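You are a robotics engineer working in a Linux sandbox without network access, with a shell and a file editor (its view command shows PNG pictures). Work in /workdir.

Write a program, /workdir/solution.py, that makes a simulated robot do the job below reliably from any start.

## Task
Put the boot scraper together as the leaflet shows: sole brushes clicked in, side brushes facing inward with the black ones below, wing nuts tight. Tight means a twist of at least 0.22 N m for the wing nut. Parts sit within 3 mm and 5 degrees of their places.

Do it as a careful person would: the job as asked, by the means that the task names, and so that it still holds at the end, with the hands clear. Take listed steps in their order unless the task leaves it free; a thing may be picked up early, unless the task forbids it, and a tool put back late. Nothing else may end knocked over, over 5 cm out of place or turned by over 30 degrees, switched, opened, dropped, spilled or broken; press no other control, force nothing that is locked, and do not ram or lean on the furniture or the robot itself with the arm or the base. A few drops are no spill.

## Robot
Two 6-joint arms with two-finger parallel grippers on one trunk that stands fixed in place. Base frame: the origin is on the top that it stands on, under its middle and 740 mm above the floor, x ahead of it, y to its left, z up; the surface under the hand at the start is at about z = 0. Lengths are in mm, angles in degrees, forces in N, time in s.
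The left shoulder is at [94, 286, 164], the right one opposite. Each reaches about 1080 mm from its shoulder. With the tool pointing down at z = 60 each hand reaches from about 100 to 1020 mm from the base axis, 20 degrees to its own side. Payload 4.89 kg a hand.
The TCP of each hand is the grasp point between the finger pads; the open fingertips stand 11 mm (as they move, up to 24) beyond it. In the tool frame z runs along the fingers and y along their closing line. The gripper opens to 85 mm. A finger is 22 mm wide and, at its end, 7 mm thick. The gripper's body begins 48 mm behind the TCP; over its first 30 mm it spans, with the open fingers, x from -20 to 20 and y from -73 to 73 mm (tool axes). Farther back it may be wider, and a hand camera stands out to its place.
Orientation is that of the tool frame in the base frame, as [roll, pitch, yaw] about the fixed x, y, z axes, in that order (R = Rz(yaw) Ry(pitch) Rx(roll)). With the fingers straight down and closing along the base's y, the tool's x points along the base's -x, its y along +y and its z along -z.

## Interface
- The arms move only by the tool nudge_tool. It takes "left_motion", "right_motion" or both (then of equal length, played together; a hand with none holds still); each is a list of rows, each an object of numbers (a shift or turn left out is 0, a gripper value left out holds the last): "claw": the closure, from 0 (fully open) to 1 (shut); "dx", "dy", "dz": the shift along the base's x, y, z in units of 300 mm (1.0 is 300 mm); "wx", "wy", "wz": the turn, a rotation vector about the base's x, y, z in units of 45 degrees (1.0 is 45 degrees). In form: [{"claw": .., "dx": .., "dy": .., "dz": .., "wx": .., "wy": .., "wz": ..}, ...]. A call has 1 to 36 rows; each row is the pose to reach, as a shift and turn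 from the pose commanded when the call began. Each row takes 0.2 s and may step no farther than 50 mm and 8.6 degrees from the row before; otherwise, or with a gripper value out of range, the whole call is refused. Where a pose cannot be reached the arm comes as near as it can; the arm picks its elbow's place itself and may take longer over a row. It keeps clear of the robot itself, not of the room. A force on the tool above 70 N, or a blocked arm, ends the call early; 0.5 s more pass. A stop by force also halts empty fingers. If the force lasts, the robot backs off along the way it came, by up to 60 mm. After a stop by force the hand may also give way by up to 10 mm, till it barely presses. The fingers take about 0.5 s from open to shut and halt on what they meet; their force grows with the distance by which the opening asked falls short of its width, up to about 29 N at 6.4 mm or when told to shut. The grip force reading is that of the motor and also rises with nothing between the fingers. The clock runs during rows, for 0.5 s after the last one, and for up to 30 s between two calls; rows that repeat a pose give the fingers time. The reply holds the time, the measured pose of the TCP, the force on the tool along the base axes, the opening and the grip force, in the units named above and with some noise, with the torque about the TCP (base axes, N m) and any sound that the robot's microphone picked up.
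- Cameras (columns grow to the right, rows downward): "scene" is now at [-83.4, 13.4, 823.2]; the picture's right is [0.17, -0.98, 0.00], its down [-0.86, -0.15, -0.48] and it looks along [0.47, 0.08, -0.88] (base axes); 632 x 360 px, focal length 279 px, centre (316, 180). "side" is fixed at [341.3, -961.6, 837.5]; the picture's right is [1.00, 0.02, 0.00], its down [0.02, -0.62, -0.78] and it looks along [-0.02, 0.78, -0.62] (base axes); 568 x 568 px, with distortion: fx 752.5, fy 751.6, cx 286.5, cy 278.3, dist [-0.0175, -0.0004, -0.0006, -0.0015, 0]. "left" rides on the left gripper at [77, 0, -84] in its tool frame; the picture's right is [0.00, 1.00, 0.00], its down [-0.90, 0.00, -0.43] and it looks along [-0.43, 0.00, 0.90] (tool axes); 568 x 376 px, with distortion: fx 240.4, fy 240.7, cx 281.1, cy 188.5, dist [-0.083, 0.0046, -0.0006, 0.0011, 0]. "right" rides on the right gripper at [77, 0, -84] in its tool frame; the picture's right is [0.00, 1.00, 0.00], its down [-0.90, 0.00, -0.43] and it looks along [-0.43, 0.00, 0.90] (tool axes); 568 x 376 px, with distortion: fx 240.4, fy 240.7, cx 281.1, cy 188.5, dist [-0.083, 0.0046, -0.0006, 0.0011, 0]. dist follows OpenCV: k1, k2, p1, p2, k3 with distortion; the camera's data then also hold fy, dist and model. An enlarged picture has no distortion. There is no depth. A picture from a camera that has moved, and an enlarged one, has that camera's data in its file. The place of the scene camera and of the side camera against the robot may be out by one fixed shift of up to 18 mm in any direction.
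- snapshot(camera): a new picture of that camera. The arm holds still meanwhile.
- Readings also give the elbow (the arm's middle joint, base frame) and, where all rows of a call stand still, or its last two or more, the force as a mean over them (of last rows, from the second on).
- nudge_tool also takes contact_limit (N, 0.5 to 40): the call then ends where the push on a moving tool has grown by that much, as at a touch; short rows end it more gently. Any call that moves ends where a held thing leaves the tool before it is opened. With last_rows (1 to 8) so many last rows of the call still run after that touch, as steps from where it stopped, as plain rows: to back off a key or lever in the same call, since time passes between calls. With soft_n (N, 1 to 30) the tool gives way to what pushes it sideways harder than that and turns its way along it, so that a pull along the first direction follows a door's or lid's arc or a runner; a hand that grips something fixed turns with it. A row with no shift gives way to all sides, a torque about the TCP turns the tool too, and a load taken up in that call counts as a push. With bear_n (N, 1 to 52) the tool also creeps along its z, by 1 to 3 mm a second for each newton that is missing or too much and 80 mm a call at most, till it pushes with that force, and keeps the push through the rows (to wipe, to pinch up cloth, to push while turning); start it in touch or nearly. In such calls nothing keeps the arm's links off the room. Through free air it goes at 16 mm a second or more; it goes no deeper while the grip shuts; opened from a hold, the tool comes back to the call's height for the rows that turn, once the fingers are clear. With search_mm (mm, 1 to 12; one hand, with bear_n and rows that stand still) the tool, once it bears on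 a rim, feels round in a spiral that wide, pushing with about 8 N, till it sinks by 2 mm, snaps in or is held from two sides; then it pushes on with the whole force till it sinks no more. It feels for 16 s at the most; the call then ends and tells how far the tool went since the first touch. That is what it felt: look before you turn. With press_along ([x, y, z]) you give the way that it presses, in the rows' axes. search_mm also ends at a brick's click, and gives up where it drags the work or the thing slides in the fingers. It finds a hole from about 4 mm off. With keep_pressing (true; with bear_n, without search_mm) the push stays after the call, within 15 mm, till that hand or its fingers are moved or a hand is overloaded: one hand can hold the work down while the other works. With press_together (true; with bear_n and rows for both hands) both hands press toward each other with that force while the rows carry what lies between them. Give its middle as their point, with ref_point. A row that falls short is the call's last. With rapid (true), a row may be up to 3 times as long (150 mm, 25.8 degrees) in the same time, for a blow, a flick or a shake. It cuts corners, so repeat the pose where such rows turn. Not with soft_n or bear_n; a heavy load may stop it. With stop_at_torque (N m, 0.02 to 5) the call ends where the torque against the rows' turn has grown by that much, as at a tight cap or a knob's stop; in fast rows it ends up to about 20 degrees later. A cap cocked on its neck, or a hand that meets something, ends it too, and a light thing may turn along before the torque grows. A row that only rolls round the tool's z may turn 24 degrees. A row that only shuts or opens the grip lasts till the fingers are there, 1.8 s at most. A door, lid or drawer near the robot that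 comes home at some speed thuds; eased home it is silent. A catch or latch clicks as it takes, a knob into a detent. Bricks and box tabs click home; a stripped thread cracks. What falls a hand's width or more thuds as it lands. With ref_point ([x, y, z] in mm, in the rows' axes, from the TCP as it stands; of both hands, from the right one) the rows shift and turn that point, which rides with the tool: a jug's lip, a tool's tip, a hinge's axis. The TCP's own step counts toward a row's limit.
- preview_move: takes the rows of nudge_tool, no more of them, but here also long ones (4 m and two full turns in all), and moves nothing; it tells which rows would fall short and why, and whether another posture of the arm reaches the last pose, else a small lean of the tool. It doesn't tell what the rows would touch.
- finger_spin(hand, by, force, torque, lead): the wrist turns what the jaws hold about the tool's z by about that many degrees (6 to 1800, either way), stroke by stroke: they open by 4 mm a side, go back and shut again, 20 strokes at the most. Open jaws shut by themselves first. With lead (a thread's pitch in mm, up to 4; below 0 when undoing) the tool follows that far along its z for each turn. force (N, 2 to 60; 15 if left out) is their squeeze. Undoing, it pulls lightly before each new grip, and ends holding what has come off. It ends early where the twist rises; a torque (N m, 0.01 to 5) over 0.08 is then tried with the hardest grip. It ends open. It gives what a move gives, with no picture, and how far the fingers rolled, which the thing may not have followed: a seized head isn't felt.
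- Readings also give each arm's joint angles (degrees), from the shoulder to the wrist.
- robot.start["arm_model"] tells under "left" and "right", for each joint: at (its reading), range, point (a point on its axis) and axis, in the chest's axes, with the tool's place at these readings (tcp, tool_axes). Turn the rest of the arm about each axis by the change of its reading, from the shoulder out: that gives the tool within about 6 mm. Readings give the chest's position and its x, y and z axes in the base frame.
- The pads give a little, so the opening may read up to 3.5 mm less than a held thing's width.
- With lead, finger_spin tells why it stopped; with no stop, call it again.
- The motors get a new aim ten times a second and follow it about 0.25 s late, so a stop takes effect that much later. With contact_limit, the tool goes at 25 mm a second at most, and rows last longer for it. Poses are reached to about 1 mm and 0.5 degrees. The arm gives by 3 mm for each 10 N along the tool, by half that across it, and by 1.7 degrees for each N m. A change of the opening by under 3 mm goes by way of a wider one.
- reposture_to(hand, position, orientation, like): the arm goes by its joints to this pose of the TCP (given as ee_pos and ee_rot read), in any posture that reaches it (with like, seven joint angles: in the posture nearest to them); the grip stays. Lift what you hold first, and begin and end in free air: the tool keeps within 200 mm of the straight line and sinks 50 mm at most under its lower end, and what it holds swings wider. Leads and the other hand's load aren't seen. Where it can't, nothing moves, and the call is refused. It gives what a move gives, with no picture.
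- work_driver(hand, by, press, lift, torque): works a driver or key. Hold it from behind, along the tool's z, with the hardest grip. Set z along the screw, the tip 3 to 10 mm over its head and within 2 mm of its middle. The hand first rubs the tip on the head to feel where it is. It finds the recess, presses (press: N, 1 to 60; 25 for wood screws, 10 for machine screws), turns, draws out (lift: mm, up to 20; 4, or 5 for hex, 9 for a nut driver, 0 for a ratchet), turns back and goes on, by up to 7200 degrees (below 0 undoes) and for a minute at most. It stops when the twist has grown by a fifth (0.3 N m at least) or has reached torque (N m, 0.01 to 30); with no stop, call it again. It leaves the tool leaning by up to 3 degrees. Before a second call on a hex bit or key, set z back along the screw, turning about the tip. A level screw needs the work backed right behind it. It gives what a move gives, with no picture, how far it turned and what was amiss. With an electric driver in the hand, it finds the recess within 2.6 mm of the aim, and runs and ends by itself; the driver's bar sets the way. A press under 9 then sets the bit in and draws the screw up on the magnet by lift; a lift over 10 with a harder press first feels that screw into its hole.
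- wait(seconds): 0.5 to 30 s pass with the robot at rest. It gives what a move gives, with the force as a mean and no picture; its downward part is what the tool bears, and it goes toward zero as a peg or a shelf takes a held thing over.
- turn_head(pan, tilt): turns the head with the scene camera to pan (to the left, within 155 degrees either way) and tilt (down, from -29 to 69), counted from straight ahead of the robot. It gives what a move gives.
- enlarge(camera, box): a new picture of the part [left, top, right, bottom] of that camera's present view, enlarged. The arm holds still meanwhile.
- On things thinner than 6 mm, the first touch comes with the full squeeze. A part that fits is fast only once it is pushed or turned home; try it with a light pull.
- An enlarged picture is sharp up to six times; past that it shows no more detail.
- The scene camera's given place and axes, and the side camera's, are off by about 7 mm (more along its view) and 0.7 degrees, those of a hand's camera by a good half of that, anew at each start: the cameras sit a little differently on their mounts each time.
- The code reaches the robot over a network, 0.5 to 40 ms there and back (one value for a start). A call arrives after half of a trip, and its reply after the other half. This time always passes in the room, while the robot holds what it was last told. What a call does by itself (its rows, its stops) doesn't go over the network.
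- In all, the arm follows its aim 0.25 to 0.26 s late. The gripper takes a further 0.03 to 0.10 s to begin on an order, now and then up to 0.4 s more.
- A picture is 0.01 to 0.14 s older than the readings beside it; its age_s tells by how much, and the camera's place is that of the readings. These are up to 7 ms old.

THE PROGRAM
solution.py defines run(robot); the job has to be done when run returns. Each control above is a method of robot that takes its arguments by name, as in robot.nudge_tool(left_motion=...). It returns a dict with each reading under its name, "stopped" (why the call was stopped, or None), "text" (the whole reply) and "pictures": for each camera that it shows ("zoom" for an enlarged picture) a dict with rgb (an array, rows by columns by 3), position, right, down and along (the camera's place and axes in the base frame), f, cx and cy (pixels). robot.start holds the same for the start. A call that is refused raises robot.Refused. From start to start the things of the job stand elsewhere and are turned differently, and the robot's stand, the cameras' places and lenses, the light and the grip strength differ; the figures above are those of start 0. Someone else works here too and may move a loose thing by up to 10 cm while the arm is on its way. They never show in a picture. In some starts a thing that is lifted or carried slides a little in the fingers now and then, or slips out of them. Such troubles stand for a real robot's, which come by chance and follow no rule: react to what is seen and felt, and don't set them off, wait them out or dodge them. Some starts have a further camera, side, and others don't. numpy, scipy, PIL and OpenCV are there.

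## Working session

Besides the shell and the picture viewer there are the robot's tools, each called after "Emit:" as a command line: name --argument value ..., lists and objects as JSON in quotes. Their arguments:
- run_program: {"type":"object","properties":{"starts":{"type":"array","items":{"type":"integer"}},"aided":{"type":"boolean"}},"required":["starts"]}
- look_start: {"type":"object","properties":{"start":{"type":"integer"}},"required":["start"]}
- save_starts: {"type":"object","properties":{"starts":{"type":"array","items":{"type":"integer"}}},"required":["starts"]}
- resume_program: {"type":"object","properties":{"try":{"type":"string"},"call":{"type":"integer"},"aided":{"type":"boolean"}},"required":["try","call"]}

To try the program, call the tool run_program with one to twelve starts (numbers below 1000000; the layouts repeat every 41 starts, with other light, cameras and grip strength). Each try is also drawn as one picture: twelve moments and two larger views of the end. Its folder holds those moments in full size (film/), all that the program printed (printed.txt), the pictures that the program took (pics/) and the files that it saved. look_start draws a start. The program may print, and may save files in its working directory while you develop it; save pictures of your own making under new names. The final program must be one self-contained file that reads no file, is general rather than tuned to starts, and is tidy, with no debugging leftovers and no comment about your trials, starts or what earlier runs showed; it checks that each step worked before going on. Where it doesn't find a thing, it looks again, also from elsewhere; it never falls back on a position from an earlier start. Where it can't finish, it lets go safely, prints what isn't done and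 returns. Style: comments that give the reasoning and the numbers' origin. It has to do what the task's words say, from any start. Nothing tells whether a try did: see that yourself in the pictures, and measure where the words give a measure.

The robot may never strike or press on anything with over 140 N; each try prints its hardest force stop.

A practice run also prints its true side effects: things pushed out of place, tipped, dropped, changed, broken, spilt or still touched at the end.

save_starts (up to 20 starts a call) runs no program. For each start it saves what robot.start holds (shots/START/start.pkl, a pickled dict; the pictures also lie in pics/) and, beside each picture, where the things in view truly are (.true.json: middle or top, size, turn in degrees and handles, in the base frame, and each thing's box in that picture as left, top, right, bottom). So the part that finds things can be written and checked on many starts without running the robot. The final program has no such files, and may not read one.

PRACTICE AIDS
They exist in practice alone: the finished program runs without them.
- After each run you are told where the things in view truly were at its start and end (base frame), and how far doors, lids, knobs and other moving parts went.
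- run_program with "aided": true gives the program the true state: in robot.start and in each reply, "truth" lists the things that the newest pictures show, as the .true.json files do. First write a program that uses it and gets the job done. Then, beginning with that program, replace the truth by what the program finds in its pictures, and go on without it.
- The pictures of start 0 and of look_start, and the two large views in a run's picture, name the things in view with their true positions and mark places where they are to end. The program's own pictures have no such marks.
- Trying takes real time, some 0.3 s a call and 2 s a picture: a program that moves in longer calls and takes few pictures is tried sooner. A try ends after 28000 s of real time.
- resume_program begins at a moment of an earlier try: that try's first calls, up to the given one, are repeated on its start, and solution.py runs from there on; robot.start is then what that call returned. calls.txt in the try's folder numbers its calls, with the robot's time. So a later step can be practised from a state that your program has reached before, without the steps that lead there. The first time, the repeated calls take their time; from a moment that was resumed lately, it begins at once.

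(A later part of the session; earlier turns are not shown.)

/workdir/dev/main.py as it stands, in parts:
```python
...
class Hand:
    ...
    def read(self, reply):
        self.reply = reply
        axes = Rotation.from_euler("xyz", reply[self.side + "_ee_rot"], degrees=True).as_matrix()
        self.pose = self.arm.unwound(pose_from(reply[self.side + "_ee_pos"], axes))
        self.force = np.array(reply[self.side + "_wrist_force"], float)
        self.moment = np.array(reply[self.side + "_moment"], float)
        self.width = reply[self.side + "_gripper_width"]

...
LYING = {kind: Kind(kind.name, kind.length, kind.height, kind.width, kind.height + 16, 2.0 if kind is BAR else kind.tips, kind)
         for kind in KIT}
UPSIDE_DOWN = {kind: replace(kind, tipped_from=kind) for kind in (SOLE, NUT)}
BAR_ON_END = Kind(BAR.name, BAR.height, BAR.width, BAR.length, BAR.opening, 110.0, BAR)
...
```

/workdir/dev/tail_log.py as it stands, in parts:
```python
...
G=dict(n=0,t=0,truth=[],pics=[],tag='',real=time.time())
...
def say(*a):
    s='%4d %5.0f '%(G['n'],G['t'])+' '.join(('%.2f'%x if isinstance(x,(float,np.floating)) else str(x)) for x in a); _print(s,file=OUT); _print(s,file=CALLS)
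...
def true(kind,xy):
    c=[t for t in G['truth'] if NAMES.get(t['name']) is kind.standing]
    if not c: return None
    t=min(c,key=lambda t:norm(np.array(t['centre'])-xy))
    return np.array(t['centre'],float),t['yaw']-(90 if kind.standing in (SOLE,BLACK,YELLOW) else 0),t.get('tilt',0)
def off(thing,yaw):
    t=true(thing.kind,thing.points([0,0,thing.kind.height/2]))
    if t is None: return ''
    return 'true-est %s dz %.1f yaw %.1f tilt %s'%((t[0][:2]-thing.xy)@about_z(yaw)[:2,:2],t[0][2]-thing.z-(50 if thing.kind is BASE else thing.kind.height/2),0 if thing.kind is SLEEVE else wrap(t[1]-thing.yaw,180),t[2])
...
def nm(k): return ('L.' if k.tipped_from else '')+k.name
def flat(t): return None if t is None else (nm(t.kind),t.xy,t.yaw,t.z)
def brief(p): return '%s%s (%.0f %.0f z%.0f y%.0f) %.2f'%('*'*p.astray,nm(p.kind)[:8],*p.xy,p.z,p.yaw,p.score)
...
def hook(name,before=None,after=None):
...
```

```bash
cd /workdir; cat src/p91_handle.py src/p92_job.py
```

```text
# ---------------------------------------------------------------- handling parts

def pick_up(grip, part):
    hand, room = grip.hand, grip.hand.room
    hand.travel(at_height(grip.pose(part), TRAVEL_Z), grip.opening)
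    if not part.astray:  # such a one has just been looked at
        if not hand.creep(grip.pose(part) + lift(LOOK_RISE)):
            hand.shunned.append(hand.pose)
            raise PartLost(f"something is in the way over the {part.kind.name}", part)
        seen = inspect(hand, part)
        room.exchange(part, seen)
        part = seen
    pose = grip.pose(part)
    if way_down_gap(hand, pose, grip.opening, room.boxes(without=part))[0] <= 0:
        raise Trouble(f"the {part.kind.name} needs another grip")
    askew = grip.askew or part.astray
    try:
        hand.settle(at_height(pose, min(pose[2] + part.kind.height + 4, TRAVEL_Z)), 1.0)
        if not part.astray:
            hand.settle(pose)
        elif not hand.creep(pose, 4):  # what it lies on is in the way; the tips go deeper as they shut
            hand.follow(hand.pose + lift(1 + fingertip(grip.width) - fingertip(grip.opening)))
        hand.hold(1, 0)
        if hand.width < 4 or (abs(hand.width - grip.width) > 4 and not askew):
            raise Trouble(f"the fingers did not close on the {part.kind.name}")
    except Trouble as trouble:
        hand.shunned.append(pose)
        raise PartLost(str(trouble), part) from trouble
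    room.exchange(part)
    # The pads centre the part and line it up; only its place along them is left to chance.
    along = (hand.pose - pose)[:2] @ heading(part.yaw + grip.local[5]) * heading(grip.local[5])
    hand.grip = replace(grip, local=grip.level + np.r_[along, hand.pose[2] - pose[2], 0, 0, 0], width=hand.width, askew=askew)
    if not (grip.local[3:5].any() or askew or part.kind is SOLE):  # a sole's shadow blurs its ends
        along, across, fit = seen_in_hand(hand)
        if fit > LEAST_FIT[part.kind]:
            hand.grip.shift(along)
            # What shows beside the middle between the pads is an error of the camera's place.
            hand.camera.mount[0] -= 0.5 * np.clip(across, -1, 1)
    hand.lift_out()
    if grip.righted:
        hand.grip = replace(grip.righted, width=hand.width)


def seen_in_hand(hand):
    """Where the carried part shows, against where it is taken to be: along, across, and the fit."""
    part = hand.grip.part(hand.pose)
    seen = measure(hand.zoom(part.corners(8)), part, OUTLINES[part.kind], (5, 3), TURN_REACH[part.kind])
    return np.r_[(seen.xy - part.xy) @ about_z(hand.pose[5])[:2, :2], seen.score]


def put_down(hand, places=None):
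    """Puts the carried part on the table, where it can be taken up well for one of the places."""
    room = hand.room
    for _ in range(3):
        spot = best_spot(hand.grip, places) or best_spot(hand.grip, None)
        if spot is None:
            break
        pose = hand.grip.pose(spot)
        hand.travel(at_height(pose, TRAVEL_Z))
        if hand.creep(pose + lift(15), 4):
            hand.follow([pose + lift(height) for height in np.arange(14, -40, -1.5)], contact_limit=3)
        if hand.pose[2] < pose[2] + (45 if hand.grip.askew else 14):  # one held askew may hang low
            hand.sink(pose[2] + 2, 5)
            room.loose.append(replace(spot, score=1.0, astray=hand.grip.askew))
            hand.let_go()
            hand.line(hand.aim - np.r_[20 * tool_axes(hand.aim)[:, 2], 0, 0, 0], step=3)  # a finger may be under it
            hand.rise()
            return
        room.clutter.append(spot.box())
        hand.grip = replace(hand.grip, askew=True)
        hand.rise()
    raise Trouble(f"there is no room to put the {hand.grip.kind.name} down")


def set_aside(hands, parts, places=None):
    """Moves the part that is easiest to get at to a better spot. Tells if any could be got at."""
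    picks = [(grip, part) for part in parts for hand in hands for grip in clear_grips(hand, part, upright=False)[:1]]
    if picks:
        grip, part = min(picks, key=lambda pick: pick[0].cost)
        pick_up(grip, part)
        put_down(grip.hand, places)
    return bool(picks)


def shove(hands, part):
    """Pushes a part with shut fingers to where a grip gets at it. Tells if there was such a way."""
    room = hands[0].room
    for hand, start, end, goal in shoves(hands, part):
        if hand.route(hand.aim, at_height(start, TRAVEL_Z)):
            hand.travel(at_height(start, TRAVEL_Z), 0)
            hand.shunned.append(start)
            if not hand.creep(start, 4):
                hand.follow(hand.pose + lift(2))
            hand.creep(at_height(end, hand.aim[2]), 8)
            room.exchange(part, replace(goal, xy=goal.xy + (hand.pose - end)[:2], astray=True))
            hand.line(hand.pose + 5 * (start - end) / stride(start - end))
            hand.rise()
            return True
    return False


def pull_base(hands):
    """Pulls the base by a stud, as little as will do, if the arms cannot work at all its places."""
    room = hands[0].room
    base = room.base
    for distance, stud in itertools.product((20, 32, 45, 70, 100), STUDS):
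        # A pull straight away from the middle does not turn the base.
        goal = replace(base, xy=base.points([*(distance * stud / norm(stud)), 0])[:2])
        if box_distance(goal.corners(), room.furniture() + room.clutter).min() > 3 and not out_of_reach(hands, goal, 8):
            break
    else:
        raise Trouble("there is no place for the base at which the arms can work")
    swept = [replace(base, xy=xy).box() for xy in np.linspace(base.xy, goal.xy, 4)]
    in_the_way = [part for part in room.loose if box_distance(on_table(part.spine()[:, :2]), swept).min() < part.kind.width / 2 + 5]
    if in_the_way:
        room.clutter += swept
        try:
            if not set_aside(hands, in_the_way):
                raise Trouble("a part that cannot be got at lies in the way of the base")
        finally:
            room.clutter = [shape for shape in room.clutter if shape not in swept]
        return

    # Half way up the stud the fingertips are above the soles, and the palm is above the stud's top.
    stack = [place.z + place.kind.height for place in room.filled if place.kind in (SLEEVE, BLACK, YELLOW)]
    z = max([50] + stack) + 2 + fingertip(8)
    ways = [(min(way_down_gap(hand, hand.arm.unwound([make_pose(at.points([*stud, 0]), z, yaw) for at in (base, goal)]),
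                              30, room.furniture())), hand, yaw) for hand in hands for yaw in ANY_YAW]
    # Best of all, a finger pushes the stud with its face.
    pull = (goal.xy - base.xy) / distance
    gap, hand, yaw = max(ways, key=lambda way: min(way[0], 20) - 8 * abs(pull @ heading(way[2])))
    if gap < GRIP_GAP:
        raise Trouble("the base cannot be got at")
    locate_base(hand, hand.arm.unwound(make_pose(base.points([*stud, 0]), TRAVEL_Z, yaw)))
    if norm(room.base.xy - base.xy) < 5:
        pose = hand.arm.unwound(make_pose(room.base.points([*stud, 0]), z, yaw))
        hand.travel(at_height(pose, TRAVEL_Z), 30)
        hand.settle(at_height(pose, STUD_TOP + 30), 1.0)
        hand.settle(pose)
        hand.hold(1, 0)
        start = hand.pose
        hand.line(start + np.r_[goal.xy - base.xy + 4 * pull, 2, 0, 0, 0], step=2)  # 25 N, under which the arm gives by 4
        hand.aim = hand.pose
        hand.hold(1, 30)
        room.base = replace(room.base, xy=room.base.xy + (hand.pose - start)[:2])
        hand.rise()
        locate_base(hand, hand.aim)


# ---------------------------------------------------------------- fitting parts

# Height of a part's underside just before it meets the base: fences 19, slots 33, studs 100.4.
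ENTRY = {SOLE: 23.0, BAR: 36.0, **dict.fromkeys((SLEEVE, BLACK, YELLOW, NUT), STUD_TOP + 3)}
# A part that shows farther than this from its place in the fingers is gripped anew. Sleeves find their way anyhow.
MOST_SLIDE = {SOLE: 4.0, BAR: 1.2, SLEEVE: 4.0, BLACK: 1.2, YELLOW: 1.2, NUT: 1.8}
PITCH = 1.25  # of the M8 studs
TIGHT = 0.38  # N m; 0.22 is asked, a reading strays by 0.05, and the thread bears 0.9


def line_up(hand, place, yaw):
    """Takes the carried part to just above its place, and returns the pose at which it is home."""
    room = hand.room
    locate_base(hand, at_height(hand.grip.pose(place.on(room.base, yaw)), TRAVEL_Z))
    home = hand.grip.pose(place.on(room.base, yaw))
    if way_down_gap(hand, home, place.kind.opening, room.furniture())[0] <= 0:
        raise Trouble("the base has moved out of this hand's reach")
    if stride(at_height(home, TRAVEL_Z) - hand.aim) > 10:
        hand.travel(at_height(home, TRAVEL_Z))
    entry = lift(ENTRY[place.kind] - place.z)
    hand.settle(home + entry + lift(6), 1.0)
    along = seen_in_hand(hand)[0]
    if abs(along) > MOST_SLIDE[place.kind]:
        raise Trouble(f"the {place.kind.name} has slid in the fingers")
    if place.kind is SOLE:  # against the dark plate its end shows well, though by half a mm too short
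        hand.grip.shift(along + 0.5)
        home = hand.grip.pose(place.on(room.base, yaw))
    hand.settle(home + entry)
    return home


def click_in(hand):
    """A sole brush snaps in under 8 N, or under 16 N if its ramps have to guide it."""
    room, before = hand.room, hand.room.heard
    for force in (2, 5, 10, 16):
        hand.hold(6, bear_n=force)
        heard = room.heard[len(before):]
        if force >= 10 and heard.rfind("snap") > heard.rfind("pop"):
            room.heard = before
            return True
    return False


def slide_in(hand, home):
    """Lowers a long part into its slots or over its studs. Where it catches, it is tried a little aside."""
    way = 1
    for attempt, shift in enumerate([(0, 0), (1, 0), (-1, 0), (0, 1), (0, -1), (2, 0), (-2, 0)]):
        if attempt:
            aside = about_z(home[5])[:2, :2] @ shift * 0.9 * way
            goal = np.r_[home[:2] + aside, hand.pose[2] + 2.5, home[3:]]
            hand.follow(goal)
            hand.correct(goal)
        # 3 N on one end would turn it in the fingers; the last edge to catch on lies 20 below the first.
        past = max(home[2], home[2] + ENTRY[hand.grip.kind] - hand.grip.part(home).z - 28)
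        if hand.sink(past, 2.2) < 3.5 and hand.sink(home[2], 4) < 3.5:
            return True
        if not attempt:  # away from the end that the moment shows to bear
            way = np.sign(hand.moment[:2] @ heading(home[5] + 90)) or 1
    return False


def thread_on(hand):
    """Lowers a sleeve until the gripper's body, 48 behind the TCP, is just over the stud."""
    end = STUD_TOP - 48 + 3
    for width in (2, 3, 4):
        if hand.sink(end, 5) < 2:
            return True
        hand.hold(2, bear_n=5, search_mm=width)
    return hand.sink(end, 5) < 2


def start_nut(hand):
    """Sets the nut on the stud's tip and gives it half a turn, which takes up the thread."""
    hand.hold(10, bear_n=2.5)
    nut = hand.grip.part(hand.pose)
    hand.follow([hand.grip.pose(replace(nut, yaw=nut.yaw - turn)) for turn in np.linspace(0, 178, 24)],
                bear_n=3, stop_at_torque=0.3)
    return hand.tug()


def tighten(hand, first):
    """Turns the started nut down in strokes of half a turn, each from the pose first, until it is tight."""
    for stroke in range(1, 19):
        start = first - lift(stroke * PITCH / 2)
        hand.hold(1, 50)  # wider than the wings
        hand.roll(start[5] - hand.aim[5])
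        hand.settle(start, 0.8)
        hand.hold(1, 0)
        if hand.width < NUT.width - 5:
            raise PartLost("the wing nut is not between the fingers", Thing(NUT, first[:2], 0))
        if hand.roll(-180, PITCH / 2, stop_at_torque=0.2):
            continue
        twists = [0]
        while hand.aim[5] > start[5] - 180:  # at rest the reading is a mean, and a true one
            hand.follow([hand.aim - [0, 0, 0, 0, 0, 5]] * 4)
            twists.append(hand.moment[2])
            if np.mean(twists[-2:]) > TIGHT:
                if stroke < 7:  # it has 6.5 mm to go, which is ten strokes
                    raise Trouble("the wing nut binds before it is down")
                return
    raise Trouble("the wing nut does not get tight")


def fit(hand, place, yaw):
    room, kind = hand.room, place.kind
    home = line_up(hand, place, yaw)
    entry = hand.aim
    if kind is SOLE:
        done = click_in(hand)
    elif kind is NUT:
        done = start_nut(hand)
    else:
        done = thread_on(hand) if kind is SLEEVE else slide_in(hand, home)
    if not done:
        raise Trouble(f"the {kind.name} did not go home")
    if kind is NUT:
        nut = hand.grip.part(hand.pose)
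        first = make_pose(nut.xy, STUD_TOP - 0.9 + hand.grip.local[2], entry[5])
        hand.grip = None
        tighten(hand, first)
        hand.hold(1, 50)
    else:
        hand.let_go()
    room.filled.append(place)
    hand.rise()


def press_on(hands, place):
    """Presses on the part at a place with the fingertips. Tells if it then has its height."""
    room, kind = hands[0].room, place.kind
    gap, hand, yaw = max(((gap, hand, yaw) for hand in hands for yaw, gap in fitting_gaps(hand, place, room.base).items()
                          if (yaw - place.yaws[0]) % 180 == 90 * (kind is SOLE) or kind is SLEEVE), key=lambda way: way[0])
    width = 11 if kind is SLEEVE else 0  # astride the stud
    middle = [0, -13.5 * (kind in (BLACK, YELLOW)), kind.height + fingertip(width)]  # between a side brush's holes

    def on_top():
        top = place.on(room.base).points(middle)
        return hand.arm.unwound(make_pose(top, top[2], room.base.yaw + yaw))

    locate_base(hand, at_height(on_top(), TRAVEL_Z))
    hand.travel(at_height(on_top(), TRAVEL_Z), width)
    if hand.creep(at_height(on_top(), STUD_TOP + 55), 3):
        hand.correct(at_height(on_top(), STUD_TOP + 55), 1.0)
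        hand.creep(on_top() + lift(8), 3)
    if hand.sink(on_top()[2] - 6, 4) < 12 and kind is SOLE:
        hand.hold(6, bear_n=18)
        hand.hold(3, bear_n=4)
    above = hand.pose[2] - on_top()[2]
    hand.rise()
    return abs(above) < (1.5 if kind is SOLE else 3)


def press_home(hands, part):
    """If a part has fallen onto an empty place of its own, presses it home. Tells if that worked."""
    room = hands[0].room
    for place in room.empty_places():
        turn = np.abs(wrap(room.base.yaw + np.array(place.yaws) - part.yaw)).min()
        if place.kind is part.kind is not NUT and norm(place.on(room.base).xy - part.xy) < 7 and turn < 8:
            if press_on(hands, place):
                room.exchange(part)
                room.filled.append(place)
                return True
    return False


def reseat_soles(hands):
    """Presses the sole brushes in again after one has been heard to pop out."""
    room = hands[0].room
    for place in [place for place in room.filled if place.kind is SOLE]:
        if not press_on(hands, place):
            room.filled.remove(place)
            room.loose.append(replace(place.on(room.base), score=1.0, astray=True))
    room.heard = ""

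# ---------------------------------------------------------------- the job

MOST_TRIES = 25  # steps in a row that fit no part


def make_way(hands, parts, places=None):
    """Moves one of the parts to a better spot, or else something that lies in the way of that."""
    room, shapes = hands[0].room, [part.box() for part in parts]
    neighbours = [other for other in room.loose if all(other is not part for part in parts)
                  and box_distance(other.spine(), shapes).min() < 70]
    if set_aside(hands, parts, places) or any(shove(hands, part) for part in parts) or set_aside(hands, neighbours):
        return
    # What is only guessed to be in the way is left to the sense of touch next time.
    room.clutter = [shape for shape in room.clutter if box_distance([part.points(UP) for part in parts], [shape]).min() > 30]
    for hand in hands:
        hand.shunned = []
    raise PartLost(f"no {parts[0].kind.name} can be got at", parts[0])


def rescue(hands, part):
    """Takes a part that has gone astray one step nearer to standing on the table, or to its place."""
    seen = look_at_end(hands, part) if part.kind is BAR_ON_END else look_closely(hands, part)
    hands[0].room.exchange(part, seen)
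    if seen.astray and not press_home(hands, seen):
        make_way(hands, [seen])


def advance(hands, places):
    """Fits a part at one of the places, or does what has to be done before that."""
    room, kind = hands[0].room, places[0].kind
    parts = [part for part in room.loose if part.kind is kind]
    strays = [part for part in room.loose if part.astray]
    if strays:
        rescue(hands, max(strays, key=lambda part: part.score))
    elif "pop" in room.heard:
        reseat_soles(hands)
    elif out_of_reach(hands, room.base, GRIP_GAP if room.filled else 5):
        pull_base(hands)
    elif not parts:
        search(hands, kind)
    elif way := best_fitting(hands, parts, places):
        grip, part, place, yaw = way
        pick_up(grip, part)
        fit(grip.hand, place, yaw)
    else:
        make_way(hands, parts, places)


def free_hands(hands):
    """Gets both hands empty and into free air."""
    for hand in hands:
        if hand.grip is not None:
            hand.grip = replace(hand.grip, askew=True)
            if hand.aim[2] < TRAVEL_Z - 10:
                hand.lift_out()
            put_down(hand)
        elif hand.aim[2] < TRAVEL_Z - 5:
            hand.let_go()
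            hand.rise()


def recover(hands, trouble):
    """Frees the hands and looks for what has gone astray."""
    room = hands[0].room
    free_hands(hands)
    if isinstance(trouble, BaseLost):
        room.base = find_base(room, looks(hands, [room.base.xy] + stations(room))) or room.base
    if isinstance(trouble, PartLost):
        room.exchange(trouble.part)
        if isinstance(trouble, PartMissing) or (trouble.part.astray and trouble.part.score < SURE_MATCH[trouble.part.kind]):
            room.let_downs.append(trouble.part)
        search(hands, trouble.part.kind.standing, trouble.part.xy)


def assemble(hands):
    """Goes through the leaflet's steps. A sole brush that has been knocked out is put in again first."""
    room, trouble, tries = hands[0].room, None, 0
    while room.empty_places():
        empty = next(empty for step in STEPS if (empty := [place for place in step if place not in room.filled]))
        done, tries = len(room.filled), tries + 1
        if tries > MOST_TRIES:
            raise Trouble(f"too many tries for the {empty[0].kind.name}")
        try:
            if trouble is not None:
                recover(hands, trouble)
            trouble = None
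            advance(hands, empty)
        except Trouble as newest:
            print(f"{newest}; trying again")
            trouble = newest
        if len(room.filled) > done:
            tries = 0


def run(robot):
    room = Room()
    hands = left, right = Hand(robot, "left", room), Hand(robot, "right", room)
    left.other, right.other = right, left
    try:
        survey(hands)
        assemble(hands)
        print("The boot scraper is put together.")
    except Trouble as trouble:
        undone = [place.kind.name for place in room.empty_places()]
        print(f"Stopped: {trouble}. Not fitted: {', '.join(undone)}.")
    free_hands(hands)
    for hand in hands:
        hand.park()
```

```bash
cd /workdir; cat dev/tail_log.py dev/drop_hooks.py dev/util.py dev/tr.sh dev/ed.py dev/t35.py dev/t32.py
```

```text
import pickle, time, traceback
np.set_printoptions(precision=1,suppress=True,linewidth=200)
OUT=open('log.txt','w',buffering=1); CALLS=open('all.txt','w',buffering=1)
NAMES={'sole brush':SOLE,'scraper bar':BAR,'spacer sleeve':SLEEVE,'stiff side brush':BLACK,'soft side brush':YELLOW,'wing nut':NUT,'scraper base':BASE}
G=dict(n=0,t=0,truth=[],pics=[],tag='',real=time.time())
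_print=print
def print(*a):
    if 'trying again' not in a[0]: _print(*a)
def say(*a):
    s='%4d %5.0f '%(G['n'],G['t'])+' '.join(('%.2f'%x if isinstance(x,(float,np.floating)) else str(x)) for x in a); _print(s,file=OUT); _print(s,file=CALLS)
class Spy:
    def __init__(s,robot): s.r=robot; s.start=robot.start; s.Refused=robot.Refused
    def __getattr__(s,n):
        def f(**k):
            r=getattr(s.r,n)(**k); G['n']+=1; G['t']=r.get('time_s',G['t'])
            if n in('snapshot','enlarge'): G['truth']=r.get('truth',[])
            if n=='nudge_tool':
                side='left' if 'left_motion' in k else 'right'; rows=k[side+'_motion']
                heard=[l for l in r['text'].splitlines() if l.startswith('heard')]
                _print('   %d %.1f %s r%d'%(G['n'],G['t'],side[0],len(rows)),{a:b for a,b in k.items() if 'motion' not in a} or '',r[side+'_ee_pos'],r[side+'_ee_rot'],'F',r[side+'_wrist_force'],'M',r[side+'_moment'],'w',r[side+'_gripper_width'],(r['stopped'] or '')[:110],heard or '',file=CALLS)
                if heard or (r['stopped'] and not re.search('torque grew|as much as was asked',r['stopped'])): say('   !',heard,r['stopped'])
                if 'search_mm' in k: say('   search:',[l for l in r['text'].splitlines() if not re.match('(left|right|time|chest|head)',l)])
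            return r
        return f
import re
def true(kind,xy):
    c=[t for t in G['truth'] if NAMES.get(t['name']) is kind.standing]
    if not c: return None
    t=min(c,key=lambda t:norm(np.array(t['centre'])-xy))
    return np.array(t['centre'],float),t['yaw']-(90 if kind.standing in (SOLE,BLACK,YELLOW) else 0),t.get('tilt',0)
def off(thing,yaw):
    t=true(thing.kind,thing.points([0,0,thing.kind.height/2]))
    if t is None: return ''
    return 'true-est %s dz %.1f yaw %.1f tilt %s'%((t[0][:2]-thing.xy)@about_z(yaw)[:2,:2],t[0][2]-thing.z-(50 if thing.kind is BASE else thing.kind.height/2),0 if thing.kind is SLEEVE else wrap(t[1]-thing.yaw,180),t[2])
def pack(p,hand,tag,**k):
    return dict(tag=tag,n=G['n'],side=hand.side,pose=hand.pose,width=hand.width,img=cv2.imencode('.jpg',p.rgb,[cv2.IMWRITE_JPEG_QUALITY,97,cv2.IMWRITE_JPEG_SAMPLING_FACTOR,cv2.IMWRITE_JPEG_SAMPLING_FACTOR_444])[1],hidden=np.packbits(p.hidden),
      place=p.given_place,axes=p.given_axes,focal=p.focal,centre=p.centre,dist=p.distortion,mount=hand.camera.mount,tint=hand.camera.table_tint,truth=G['truth'],**k)
def nm(k): return ('L.' if k.tipped_from else '')+k.name
def flat(t): return None if t is None else (nm(t.kind),t.xy,t.yaw,t.z)
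def brief(p): return '%s%s (%.0f %.0f z%.0f y%.0f) %.2f'%('*'*p.astray,nm(p.kind)[:8],*p.xy,p.z,p.yaw,p.score)
def _pic(name):
    old=getattr(Hand,name)
    def new(self,*a):
        p=old(self,*a); G['pics'].append(pack(p,self,G['tag'],how=name,base=flat(self.room.base),held=flat(self.grip and self.grip.part(self.pose)),arg=G.get('arg'),filled=len(self.room.filled))); return p
    setattr(Hand,name,new)
_pic('zoom'); _pic('snapshot')
def hook(name,before=None,after=None):
    old=globals()[name]
    def new(*a,**k):
        tag=G['tag']; G['tag']=name
        if before: before(*a,**k)
        try: r=old(*a,**k)
        except Trouble as e:
            if not getattr(e,'said',0): say('TROUBLE in',name,':',e); e.said=1
            raise
        finally: G['tag']=tag
        if after: after(r,*a,**k)
        return r
    globals()[name]=new
hook('calibrate',after=lambda r,h:say('calibrate',r,h[0].room.base.xy,h[0].room.base.yaw,h[0].room.base.z,off(h[0].room.base,0)))
hook('survey',after=lambda r,h:say('survey',h[0].room.corner,len(h[0].room.clutter),[(p.kind.name[:4],*np.round(p.xy).astype(int).tolist(),round(float(p.score),2)) for p in h[0].room.loose if p.score<SURE_MATCH[p.kind]],len(h[0].room.loose)))
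hook('look_down',before=lambda h,xy:G.update(arg=xy))
hook('search',before=lambda h,k,n=None:say('search',k.name,n),after=lambda r,h,k,n=None:say('  known',[brief(p) for p in h[0].room.loose if p.kind.standing is k]))
hook('locate_base',before=lambda h,o:G.update(b=h.room.base),after=lambda r,h,o:say('  base',h.room.base.xy-G['b'].xy,h.room.base.yaw-G['b'].yaw,off(h.room.base,0)))
hook('inspect',before=lambda h,p,**k:G.update(arg=flat(p)),after=lambda r,h,p,**k:say('  inspect',r.xy-p.xy,r.yaw-p.yaw,off(r,h.pose[5])))
hook('seen_in_hand',after=lambda r,h:say('  in hand',np.array2string(r,precision=2),'w',h.width,off(h.grip.part(h.pose),h.pose[5])))
hook('pick_up',before=lambda g,p:say('PICK',g.hand.side,brief(p),'local',g.local,'open',g.opening,'cost',g.cost))
hook('put_down',after=lambda r,h,p=None:say('PUT',brief(h.room.loose[-1])))
hook('pull_base',before=lambda h:say('PULL',h[0].room.base.xy),after=lambda r,h:say('  pulled',h[0].room.base.xy))
G['states']=[]
def state(H):
    r=H[0].room
    return dict(n=G['n'],corner=r.corner,fixtures=r.fixtures,clutter=list(r.clutter),base=flat(r.base),loose=[flat(p)+(p.score,p.astray) for p in r.loose],foreign=r.foreign,filled=[[i for i,q in enumerate(itertools.chain(*STEPS)) if q==p][0] for p in r.filled],
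        hands=[dict(pose=h.pose,aim=h.aim,shunned=list(h.shunned),grip=h.grip and (h.grip.kind.name,h.grip.local,h.grip.opening,h.grip.width)) for h in H])
class Enough(Exception): pass
def count(*a):
    G['troubles']=G.get('troubles',0)+1
    if a: G['states'].append(state(a[0]))
    if G['troubles']>LIMIT: raise Enough()
hook('line_up'); hook('recover',before=count); hook('advance',before=lambda *a: G['t']>MAXT and (G.update(troubles=99),count()))
hook('slide_in',after=lambda r,h,home:say('  slide',r,h.pose[2]-home[2],'calls',G['n']-G['n0'],'xy',(h.pose-home)[:2]@about_z(home[5])[:2,:2]),before=lambda *a:G.update(n0=G['n']))
hook('thread_on',after=lambda r,h:say('  thread',r,h.pose[2],'calls',G['n']-G['n0']),before=lambda *a:G.update(n0=G['n']))
LIMIT=6; MAXT=2000
hook('click_in',after=lambda r,h:say('  click',r,h.grip.part(h.pose).z-13))
hook('start_nut',after=lambda r,h:say('  start nut',r,h.grip.part(h.pose).z))
hook('tighten',after=lambda r,h,f:say('  tight',(f[2]-h.pose[2])/.625,h.moment[2]))
hook('look_closely',before=lambda h,p:(G.update(arg=flat(p)),say('CLOSE',brief(p))),after=None)
hook('press_home',after=lambda r,h,p:r and say('PRESSED',brief(p)))
hook('look_round',before=lambda h,k,xy,reach:G.update(arg=np.r_[xy,reach,list(KIT).index(k)],rounds=G.get('rounds',[])+[state(h)]),after=lambda r,h,k,xy,reach:say('  round',xy,reach,[brief(p)+' '+off(p,p.yaw) for p in r[:2]]))
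hook('shove',after=lambda r,h,p:say('SHOVE',r,brief(p)))
hook('press_on',after=lambda r,h,p:say('  press',r,p.kind.name,p.xy))
hook('fit',after=lambda r,h,p,y:say('FITTED',p.kind.name,p.xy))
_run=run
def run(robot):
    try: _run(Spy(robot))
    except Enough: say('ENOUGH'); _print('dev limit')
    except BaseException:
        say(traceback.format_exc()); raise
    finally:
        say('END cpu',time.process_time(),'real',time.time()-G['real'],'pics',len(G['pics'])); pickle.dump(G['pics'],open('data.pkl','wb')); pickle.dump(G['states'],open('states.pkl','wb')); pickle.dump(G.get('rounds',[]),open('rounds.pkl','wb'))

LIMIT=45; MAXT=3300; SEED=2
DONE=set()
def mode_of(hand):
    if 'rng' not in G:
        G['rng']=rng=np.random.default_rng(SEED+int(abs(hand.first_pose[:3]).sum()*10+abs(hand.other.first_pose[:3]).sum()*10))
        M={SOLE:'NABBC',BAR:'NNABBC',SLEEVE:'NNABBC',BLACK:'NNNBBC',YELLOW:'NNNBBC',NUT:'NNABBBC'}
        G['modes']={(k,i+1):str(rng.choice(list(M[k]))) for k in KIT for i in range(KIT[k])}
    key=hand.grip.kind,hand.room.missing(hand.grip.kind)
    return G['modes'].pop(key,None)
def let_fall(hand,why):
    grip=hand.grip; hand.grip=None
    say('DROP',why,grip.kind.name,hand.pose)
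    hand.hold(3,hand.width+8); hand.hold(3,0); hand.grip=grip
    hand.check_grip()
_line_up=line_up
def line_up(hand,place,yaw):
    mode=mode_of(hand); k=place.kind
    if mode=='A':
        for t in (35,-35,25,-25):
            p=hand.aim+np.r_[0,0,0,t*heading(hand.aim[5]),0]
            if hand.room_left(np.linspace(hand.aim,p,8)).min()>10: break
        else: p=hand.aim
        back=hand.aim; hand.line(p); 
        try: let_fall(hand,'A')
        finally: hand.line(back)
    if mode=='B':
        over=at_height(hand.grip.pose(place.on(hand.room.base,yaw)),TRAVEL_Z)
        for i in range(20):
            p=over+np.r_[G['rng'].normal(0,40,2),0,0,0,G['rng'].normal(0,15)]
            if hand.room_left(p)[0]>MARGIN: break
        else: p=over
        hand.travel(p); let_fall(hand,'B')
    home=_line_up(hand,place,yaw)
    if mode=='C':
        hand.line(hand.aim+lift(G['rng'].uniform(5,40)),step=8); let_fall(hand,'C')
    return home
def tighten(hand,first):
    hand.hold(1,50)
import numpy as np, cv2, pickle, json, glob, os
from scipy.spatial.transform import Rotation as Rot
def project(pic,P):
    P=np.atleast_2d(P)-pic['position']
    z=P@pic['along']; x=P@pic['right']/z; y=P@pic['down']/z
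    bad=z<=0
    if 'dist' in pic and pic['dist'] is not None:
        k1,k2,p1,p2,k3=pic['dist']; r2=x*x+y*y; g=1+k1*r2+k2*r2*r2; bad|=r2>3.5
        x,y=x*g+2*p1*x*y+p2*(r2+2*x*x), y*g+p1*(r2+2*y*y)+2*p2*x*y
    o=np.c_[pic['f']*x+pic['cx'],pic.get('fy',pic['f'])*y+pic['cy']]; o[bad]=-1e4
    return o
def rays(pic,uv):
    uv=np.atleast_2d(np.array(uv,float))
    K=np.array([[pic['f'],0,pic['cx']],[0,pic.get('fy',pic['f']),pic['cy']],[0,0,1]])
    n=cv2.undistortPointsIter(uv[:,None],K,np.array(pic.get('dist',np.zeros(5)),float),None,None,(3,40,1e-9))[:,0]
    return n[:,:1]*pic['right']+n[:,1:]*pic['down']+pic['along']
def onplane(pic,uv,z):
    d=rays(pic,uv); return pic['position']+d*((z-pic['position'][2])/d[:,2:])
def ortho(pic,x0,x1,y0,y1,res,z=0):
    xs=np.arange(x1,x0,-res); ys=np.arange(y1,y0,-res)
    X,Y=np.meshgrid(xs,ys,indexing='ij')
    uv=project(pic,np.c_[X.ravel(),Y.ravel(),np.full(X.size,z)]).reshape(*X.shape,2).astype(np.float32)
    return cv2.remap(pic['rgb'],uv[...,0],uv[...,1],cv2.INTER_LINEAR)
def loadpic(path):
    d=json.load(open(path[:-4]+'.json'))
    d={k:(np.array(v,float) if isinstance(v,list) else v) for k,v in d.items()}
    d['rgb']=cv2.imread(path)[:,:,::-1].copy(); return d
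def start(s): return pickle.load(open(f'/workdir/shots/{s}/start.pkl','rb'))
def truth(s):
    T={}
    for f in glob.glob(f'/workdir/shots/{s}/pics/*.true.json'):
        for t in json.load(open(f))['things']: T[(t['name'],tuple(t['centre']))]=t
    return list(T.values())
def grid(ims,n,size=None):
    if size: ims=[cv2.resize(i,size,interpolation=cv2.INTER_AREA) for i in ims]
    ims=[np.dstack([i]*3) if i.ndim==2 else i for i in ims]
    while len(ims)%n: ims.append(np.zeros_like(ims[0]))
    return np.vstack([np.hstack(ims[i:i+n]) for i in range(0,len(ims),n)])
def save(name,im): cv2.imwrite('/workdir/v/'+name+'.png',im[:,:,::-1] if im.ndim==3 else im)
def unpack(d,cams):
    import main as M
    p=M.Picture.__new__(M.Picture)
    p.rgb=cv2.imdecode(d['img'],1); p.camera=cams[d['side']]
    p.given_place,p.given_axes,p.focal,p.centre,p.distortion=d['place'],d['axes'],d['focal'],d['centre'],d['dist']
    p.hidden=np.unpackbits(d['hidden'])[:p.rgb.shape[0]*p.rgb.shape[1]].reshape(p.rgb.shape[:2])*255
    p.meta=d; return p
NAMES={'sole brush':'SOLE','scraper bar':'BAR','spacer sleeve':'SLEEVE','stiff side brush':'BLACK','soft side brush':'YELLOW','wing nut':'NUT','scraper base':'BASE'}
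def thing_of(t):
    import main as M
    k=getattr(M,NAMES[t['name']])
    return M.Thing(k,np.array(t['centre'][:2],float),t['yaw']-(90 if k in (M.SOLE,M.BLACK,M.YELLOW) else 0),t['foot_top_z'][0])
def load(path):
    import main as M
    D=pickle.load(open(path,'rb')); cams={'left':M.Camera(),'right':M.Camera()}
    P=[unpack(d,cams) for d in D['pics']]
    for p in P:
        if p.meta['tag']=='first': M.learn_table_tint(p)
    things=[]
    for t in D['truth']:
        t=thing_of(t)
        if not any(o.kind is t.kind and np.linalg.norm(o.xy-t.xy)<10 for o in things): things.append(t)
    return P,things,cams
def world(s):
    import main as M
    d=pickle.load(open('/workdir/dev/rooms.pkl','rb'))[s]; room=M.Room(); room.corner,room.fixtures,room.clutter=d['corner'],d['fixtures'],d['clutter']
    K={k.name:k for k in list(M.KIT)+[M.BASE]}; T=[M.Thing(K[n],xy,yaw) for n,xy,yaw in d['things']]
    room.base=[t for t in T if t.kind is M.BASE][0]; room.loose=[t for t in T if t.kind is not M.BASE]
    class R: pass
    R.start=start(s); R.start.setdefault('text','')
    L,Rr=M.Hand(R,'left',room),M.Hand(R,'right',room); L.other,Rr.other=Rr,L
    return room,(L,Rr)
def run_pics(run):
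    import main as M
    K=kinds(); out=[]
    for d in pickle.load(open(f'/workdir/runs/{run}/data.pkl','rb')):
        cam=M.Camera(); cam.mount=d['mount']; cam.table_tint=d['tint']; p=unpack(d,{d['side']:cam})
        for key in('base','held','arg'):
            v=d.get(key); setattr(p,key,M.Thing(K[v[0]],v[1],v[2],v[3]) if isinstance(v,tuple) else v)
        p.tag,p.n,p.pose=d['tag'],d['n'],d['pose']; out.append(p)
    return out
def drawn(p,thing=None,outline=None,text=''):
    import main as M
    im=p.rgb.copy(); im[p.hidden>0]=im[p.hidden>0]*.7+[0,0,40]
    if thing is not None:
        for u in p.project(thing.points((outline or M.OUTLINES[thing.kind]).edges[:,:3])): cv2.circle(im,tuple(np.round(u).astype(int)),1,(255,0,0),-1)
    cv2.putText(im,'%d %s'%(p.n,text),(5,20),0,.7,(255,255,0),2); return im
def replay_room(run,s):
    import main as M
    P=run_pics(run); room,H=world(s); L=[p for p in P if p.tag=='look_down'][:16]
    last={p.meta['side']:p.camera.mount for p in P}
    for p in L: p.camera.mount=last[p.meta['side']]
    views=[(L[i].arg,L[i:i+2]) for i in range(0,len(L),2)]
    room.base=[p for p in P if p.tag=='inspect'][0].base; room.loose=[]; room.clutter=[]
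    plan=M.map_table(room,views)
    for v in views: M.note_parts(room,*v)
    room.clutter=M.clutter(plan,room.boxes())
    return room,H
def restore(run,i,s,name='states'):
    import main as M, itertools
    d=pickle.load(open(f'/workdir/runs/{run}/{name}.pkl','rb'))[i]
    K=kinds()
    room=M.Room(); room.corner,room.fixtures,room.clutter=d['corner'],d['fixtures'],d['clutter']
    T=lambda v:M.Thing(K[v[0]],*v[1:])
    room.base=T(d['base']); room.loose=[T(v) for v in d['loose']]; A=list(itertools.chain(*M.STEPS)); room.filled=[A[i] for i in d['filled']]; room.foreign=d.get('foreign',room.foreign)
    class R: pass
    R.start=start(s); R.start.setdefault('text','')
    L,Rr=M.Hand(R,'left',room),M.Hand(R,'right',room); L.other,Rr.other=Rr,L
    for h,v in zip((L,Rr),d['hands']): h.pose,h.aim,h.shunned=v['pose'],v['aim'],v['shunned']
    return room,(L,Rr),d

def kinds():
    import main as M
    K={k.name:k for k in list(M.KIT)+[M.BASE]}; K.update({'L.'+k.name:k for k in M.LYING.values()}); return K
#!/bin/bash
# tr.sh RUN [from] [to]: the log without routine lines
awk -v a=${2:-0} -v b=${3:-99999} '$1>=a && $1<=b' /workdir/runs/$1/log.txt | grep -v -E "  base \[|  in hand|  inspect|  click True|  slide True|  thread True|  start nut True|  tight|heard: snap|calibrate|local .* cost .*xx" | sed -E 's/ +/ /g; s/ local .*open/ o/; s/TROUBLE in/T/; s/true-est/t-e/; s/A force.*//' | awk '!/PICK/ || /\*/ || 1' | cut -c1-${W:-150}
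import re,os
os.chdir('/workdir/src')
def sub(f,a,b,n=1):
    s=open(f).read(); assert s.count(a)>=1,(f,a); open(f,'w').write(s.replace(a,b,n))
def func(f,name,new):
    s=open(f).read()
    m=re.search(r'^def %s\(.*?\n(?=\n\n\S|\n*\Z)'%name,s,re.S|re.M); assert m,name
    open(f,'w').write(s[:m.start()]+new.lstrip('\n')+s[m.end():])
from util import *; import main as M
np.set_printoptions(precision=1,suppress=True,linewidth=200)
def pics(run,ns):
    out=[]
    cams={}
    for side in('left','right'):
        c=M.Camera(); M.learn_table_tint(M.Picture(loadpic(f'/workdir/runs/{run}/pics/000_{side}.png'),c)); cams[side]=c
    for n in ns:
        f=glob.glob(f'/workdir/runs/{run}/pics/{n:03d}_*.png')[0]; d=loadpic(f)
        best=None
        for side,c in cams.items():
            p=M.Picture(d,c); t=M.tints(p.rgb[::4,::4]).reshape(-1,3)-c.table_tint; s=(M.norm(t[:,:2])<.04).mean()
            if best is None or s>best[0]: best=(s,p)
        out.append(best[1])
    return out
if __name__=='__main__':
    FLAT=M.Kind('scraper bar',130,42,12,58,2,M.BAR)
    M.PATTERNS[FLAT]=(12,180,[("grey",M.grid(M.spread(60,9),(-16,-6,6,16))),("ground",M.grid(M.spread(55,5),(-26,))),("ground",M.grid(M.spread(55,5),(26,))),("ground",M.grid((-70,70),(-12,12)))])
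    ims=[]
    for run,ns,xy in (('023_start53',(311,313,315,317),(470,250)),('023_start45',(260,262,265,267),(468,174)),('023_start44',(362,364,367,369),(130,20)),('023_start46',(331,333,335,337),(220,280))):
        for p in pics(run,ns):
            f=M.find(FLAT,[p],np.array(xy,float),140,[M.box((0,0),0,1,1,1)],0,True)
            if not f: ims.append(np.zeros((250,400,3),np.uint8)); print(run,None); continue
            t=f[0]; t.yaw=M.wrap(t.yaw,180); print(run,t.xy,round(t.yaw),round(t.score,2),[round(g.score,2) for g in f[1:3]])
            X,Y=np.meshgrid(np.arange(-80,80,.4),np.arange(-30,30,.4)); im=p.sample(t.points(np.stack([X,Y,0*X+12],-1)))
            prof=np.log(im[:,70:330,1].mean(1)); c=np.zeros((100,400,3),np.uint8)
            cv2.polylines(c,[np.c_[np.arange(150)*400/150,np.clip(50-100*(prof-prof[75]),0,99)].astype(np.int32)],False,(255,255,0))
            ims.append(np.vstack([im.astype(np.uint8),c]))
    save('a',grid(ims,4))
from util import *; import main as M, sys
P=run_pics(sys.argv[1]); a,b=int(sys.argv[2]),int(sys.argv[3])
L=[p for p in P if a<=p.n<=b][:8]
print([(p.n,p.tag) for p in L])
save('a',grid([drawn(p) for p in L],int(sys.argv[4]) if len(sys.argv)>4 else 2,(568,376)))
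```

```bash
cd /workdir/dev; python - <<'E'
s=open('tail_log.py').read()
s=s.replace("def nm(k): return ('L.' if k.tipped_from else '')+k.name","def nm(k): return ('E.' if k is BAR_ON_END else 'U.' if k in UPSIDE_DOWN.values() else 'L.' if k.tipped_from else '')+k.name")
s=s.replace("hook('press_home',","hook('look_at_end',before=lambda h,p:(G.update(arg=flat(p)),say('END?',brief(p))),after=lambda r,h,p:say('  on end',brief(r),r.xy-p.xy,off(r,r.yaw),true(r.kind,np.r_[r.xy,65])))\nhook('press_home',")
s=s.replace("LIMIT=6; MAXT=2000","LIMIT=12; MAXT=1900")
open('tail_log.py','w').write(s)
s=open('util.py').read()
s=s.replace("K.update({'L.'+k.name:k for k in M.LYING.values()}); return K","K.update({'L.'+k.name:k for k in M.LYING.values()}); K.update({'U.'+k.name:k for k in M.UPSIDE_DOWN.values()}); K['E.scraper bar']=M.BAR_ON_END; return K")
open('util.py','w').write(s)
E
./build.sh; ls /workdir/runs | tail -30; ls /workdir/runs/023_start54 /workdir/runs/023_start42; cat t33.py t34.py t36.py t37.py | head -80
```

```text
020_start2
020_start3
020_start5
020_start9
021_start1
021_start10
021_start7
021_start8
022_start0
022_start1
022_start10
022_start11
022_start13
022_start2
022_start4
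022_start6
022_start8
022_start9
023_start41
023_start42
023_start44
023_start45
023_start46
023_start47
023_start48
023_start49
023_start50
023_start52
023_start53
023_start54
/workdir/runs/023_start42:
all.txt
calls.txt
data.pkl
film
film.png
log.txt
pics
printed.txt
rounds.pkl
solution.py
states.pkl

/workdir/runs/023_start54:
all.txt
calls.txt
data.pkl
film
film.png
log.txt
pics
printed.txt
rounds.pkl
solution.py
states.pkl
from util import *; import sys
run=sys.argv[1]; a,b=int(sys.argv[2]),int(sys.argv[3])
F=[f for f in sorted(glob.glob(f'/workdir/runs/{run}/pics/*.png'),key=lambda f:int(os.path.basename(f).split('_')[0])) if a<=int(os.path.basename(f).split('_')[0])<=b and (len(sys.argv)>5 or 'zoom' in f)][:9]
ims=[]
for f in F:
    im=cv2.imread(f)[:,:,::-1].copy(); h,w=im.shape[:2]; s=min(568/w,400/h); im=cv2.resize(im,None,fx=s,fy=s,interpolation=cv2.INTER_AREA)
    c=np.zeros((400,568,3),np.uint8); c[:im.shape[0],:im.shape[1]]=im[:400,:568]; cv2.putText(c,os.path.basename(f)[:-4],(5,20),0,.7,(255,255,0),2); ims.append(c)
save('a',grid(ims,int(sys.argv[4])))
from util import *; import sys
ims=[]
for spec in sys.argv[2:]:
    run,ns=spec.split(':')
    for n in ns.split(','):
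        f=glob.glob(f'/workdir/runs/{run}/pics/{int(n):03d}_*.png')[0]
        im=cv2.imread(f)[:,:,::-1].copy(); h,w=im.shape[:2]; s=min(568/w,376/h); im=cv2.resize(im,None,fx=s,fy=s,interpolation=cv2.INTER_AREA)
        c=np.zeros((376,568,3),np.uint8); c[:im.shape[0],:im.shape[1]]=im[:376,:568]; cv2.putText(c,run[-2:]+' '+os.path.basename(f)[:-4],(5,20),0,.7,(255,255,0),2); ims.append(c)
save('a',grid(ims,int(sys.argv[1])))
from util import *; import main as M
P=run_pics('023_start42'); L=[p for p in P if p.tag=='look_round' and 150<p.n<200 or p.tag=='calibrate' and p.meta['how']=='snapshot']
ims=[]
b=[p for p in P if p.tag=='inspect'][0].base
last={p.meta['side']:p.camera.mount for p in P if p.n<200}
for p in [p for p in P if p.tag=='look_down'][:16]:
    p.camera.mount=last[p.meta['side']]
P2=run_pics('023_start54'); L=[p for p in P2 if p.tag=='look_round' and p.arg[2]==170][:4]
for p in L:
    X,Y=np.meshgrid(np.arange(-100,100,.25),np.arange(-110,-50,.25)); im=np.clip(p.sample(p.base.points(np.stack([X,Y,0*X+33],-1)))*3,0,255).astype(np.uint8)
    for x in range(-80,81,10): im[::6,int((x+100)*4)]=(255,0,0) if x%50==0 else (255,255,0)
    for y in (-93,-81,-69): im[int((y+110)*4),::6]=(0,255,255)
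    ims.append(im)
save('a',grid(ims,2))
from util import *; import main as M
np.set_printoptions(precision=2,suppress=True,linewidth=200)
for run in sorted(glob.glob('/workdir/runs/020_*'))+['/023_start42','/023_start54']:
    P=[p for p in run_pics(os.path.basename(run)) if p.tag in('look_down','look_round') and p.meta['how']=='zoom'][:40]
    A={'wing nut':[], 'soft side brush':[]}
    for p in P:
        for t in p.meta['truth']:
            if t['name'] in A and t['centre'][2]<20:
                th=thing_of(t); plan=M.Plan([p],th.xy-90,th.xy+90,13 if th.kind is M.NUT else 24,1.5); S=M.surfaces(plan)
                bare=plan.tint[plan.seen&(M.norm(plan.tint[...,:2])<.08)&(plan.tint[...,2]>-1.2)]
                if len(bare)<500: continue
                m=(M.box_distance(M.on_table(plan.xy),[th.box()])<1)&(S['golden']>.9)&plan.seen
                T=(plan.tint-np.median(bare,0))[m]; A[t['name']]+=list(T)
    s=os.path.basename(run)
    for k,v in A.items():
        v=np.array(v); r=v[:,0]+.1*v[:,1]; s+=' | %s red %s blue %s'%(k[:4],np.percentile(v[:,0],[10,50,90]),np.percentile(v[:,1],[10,50,90]))
    print(s)
```

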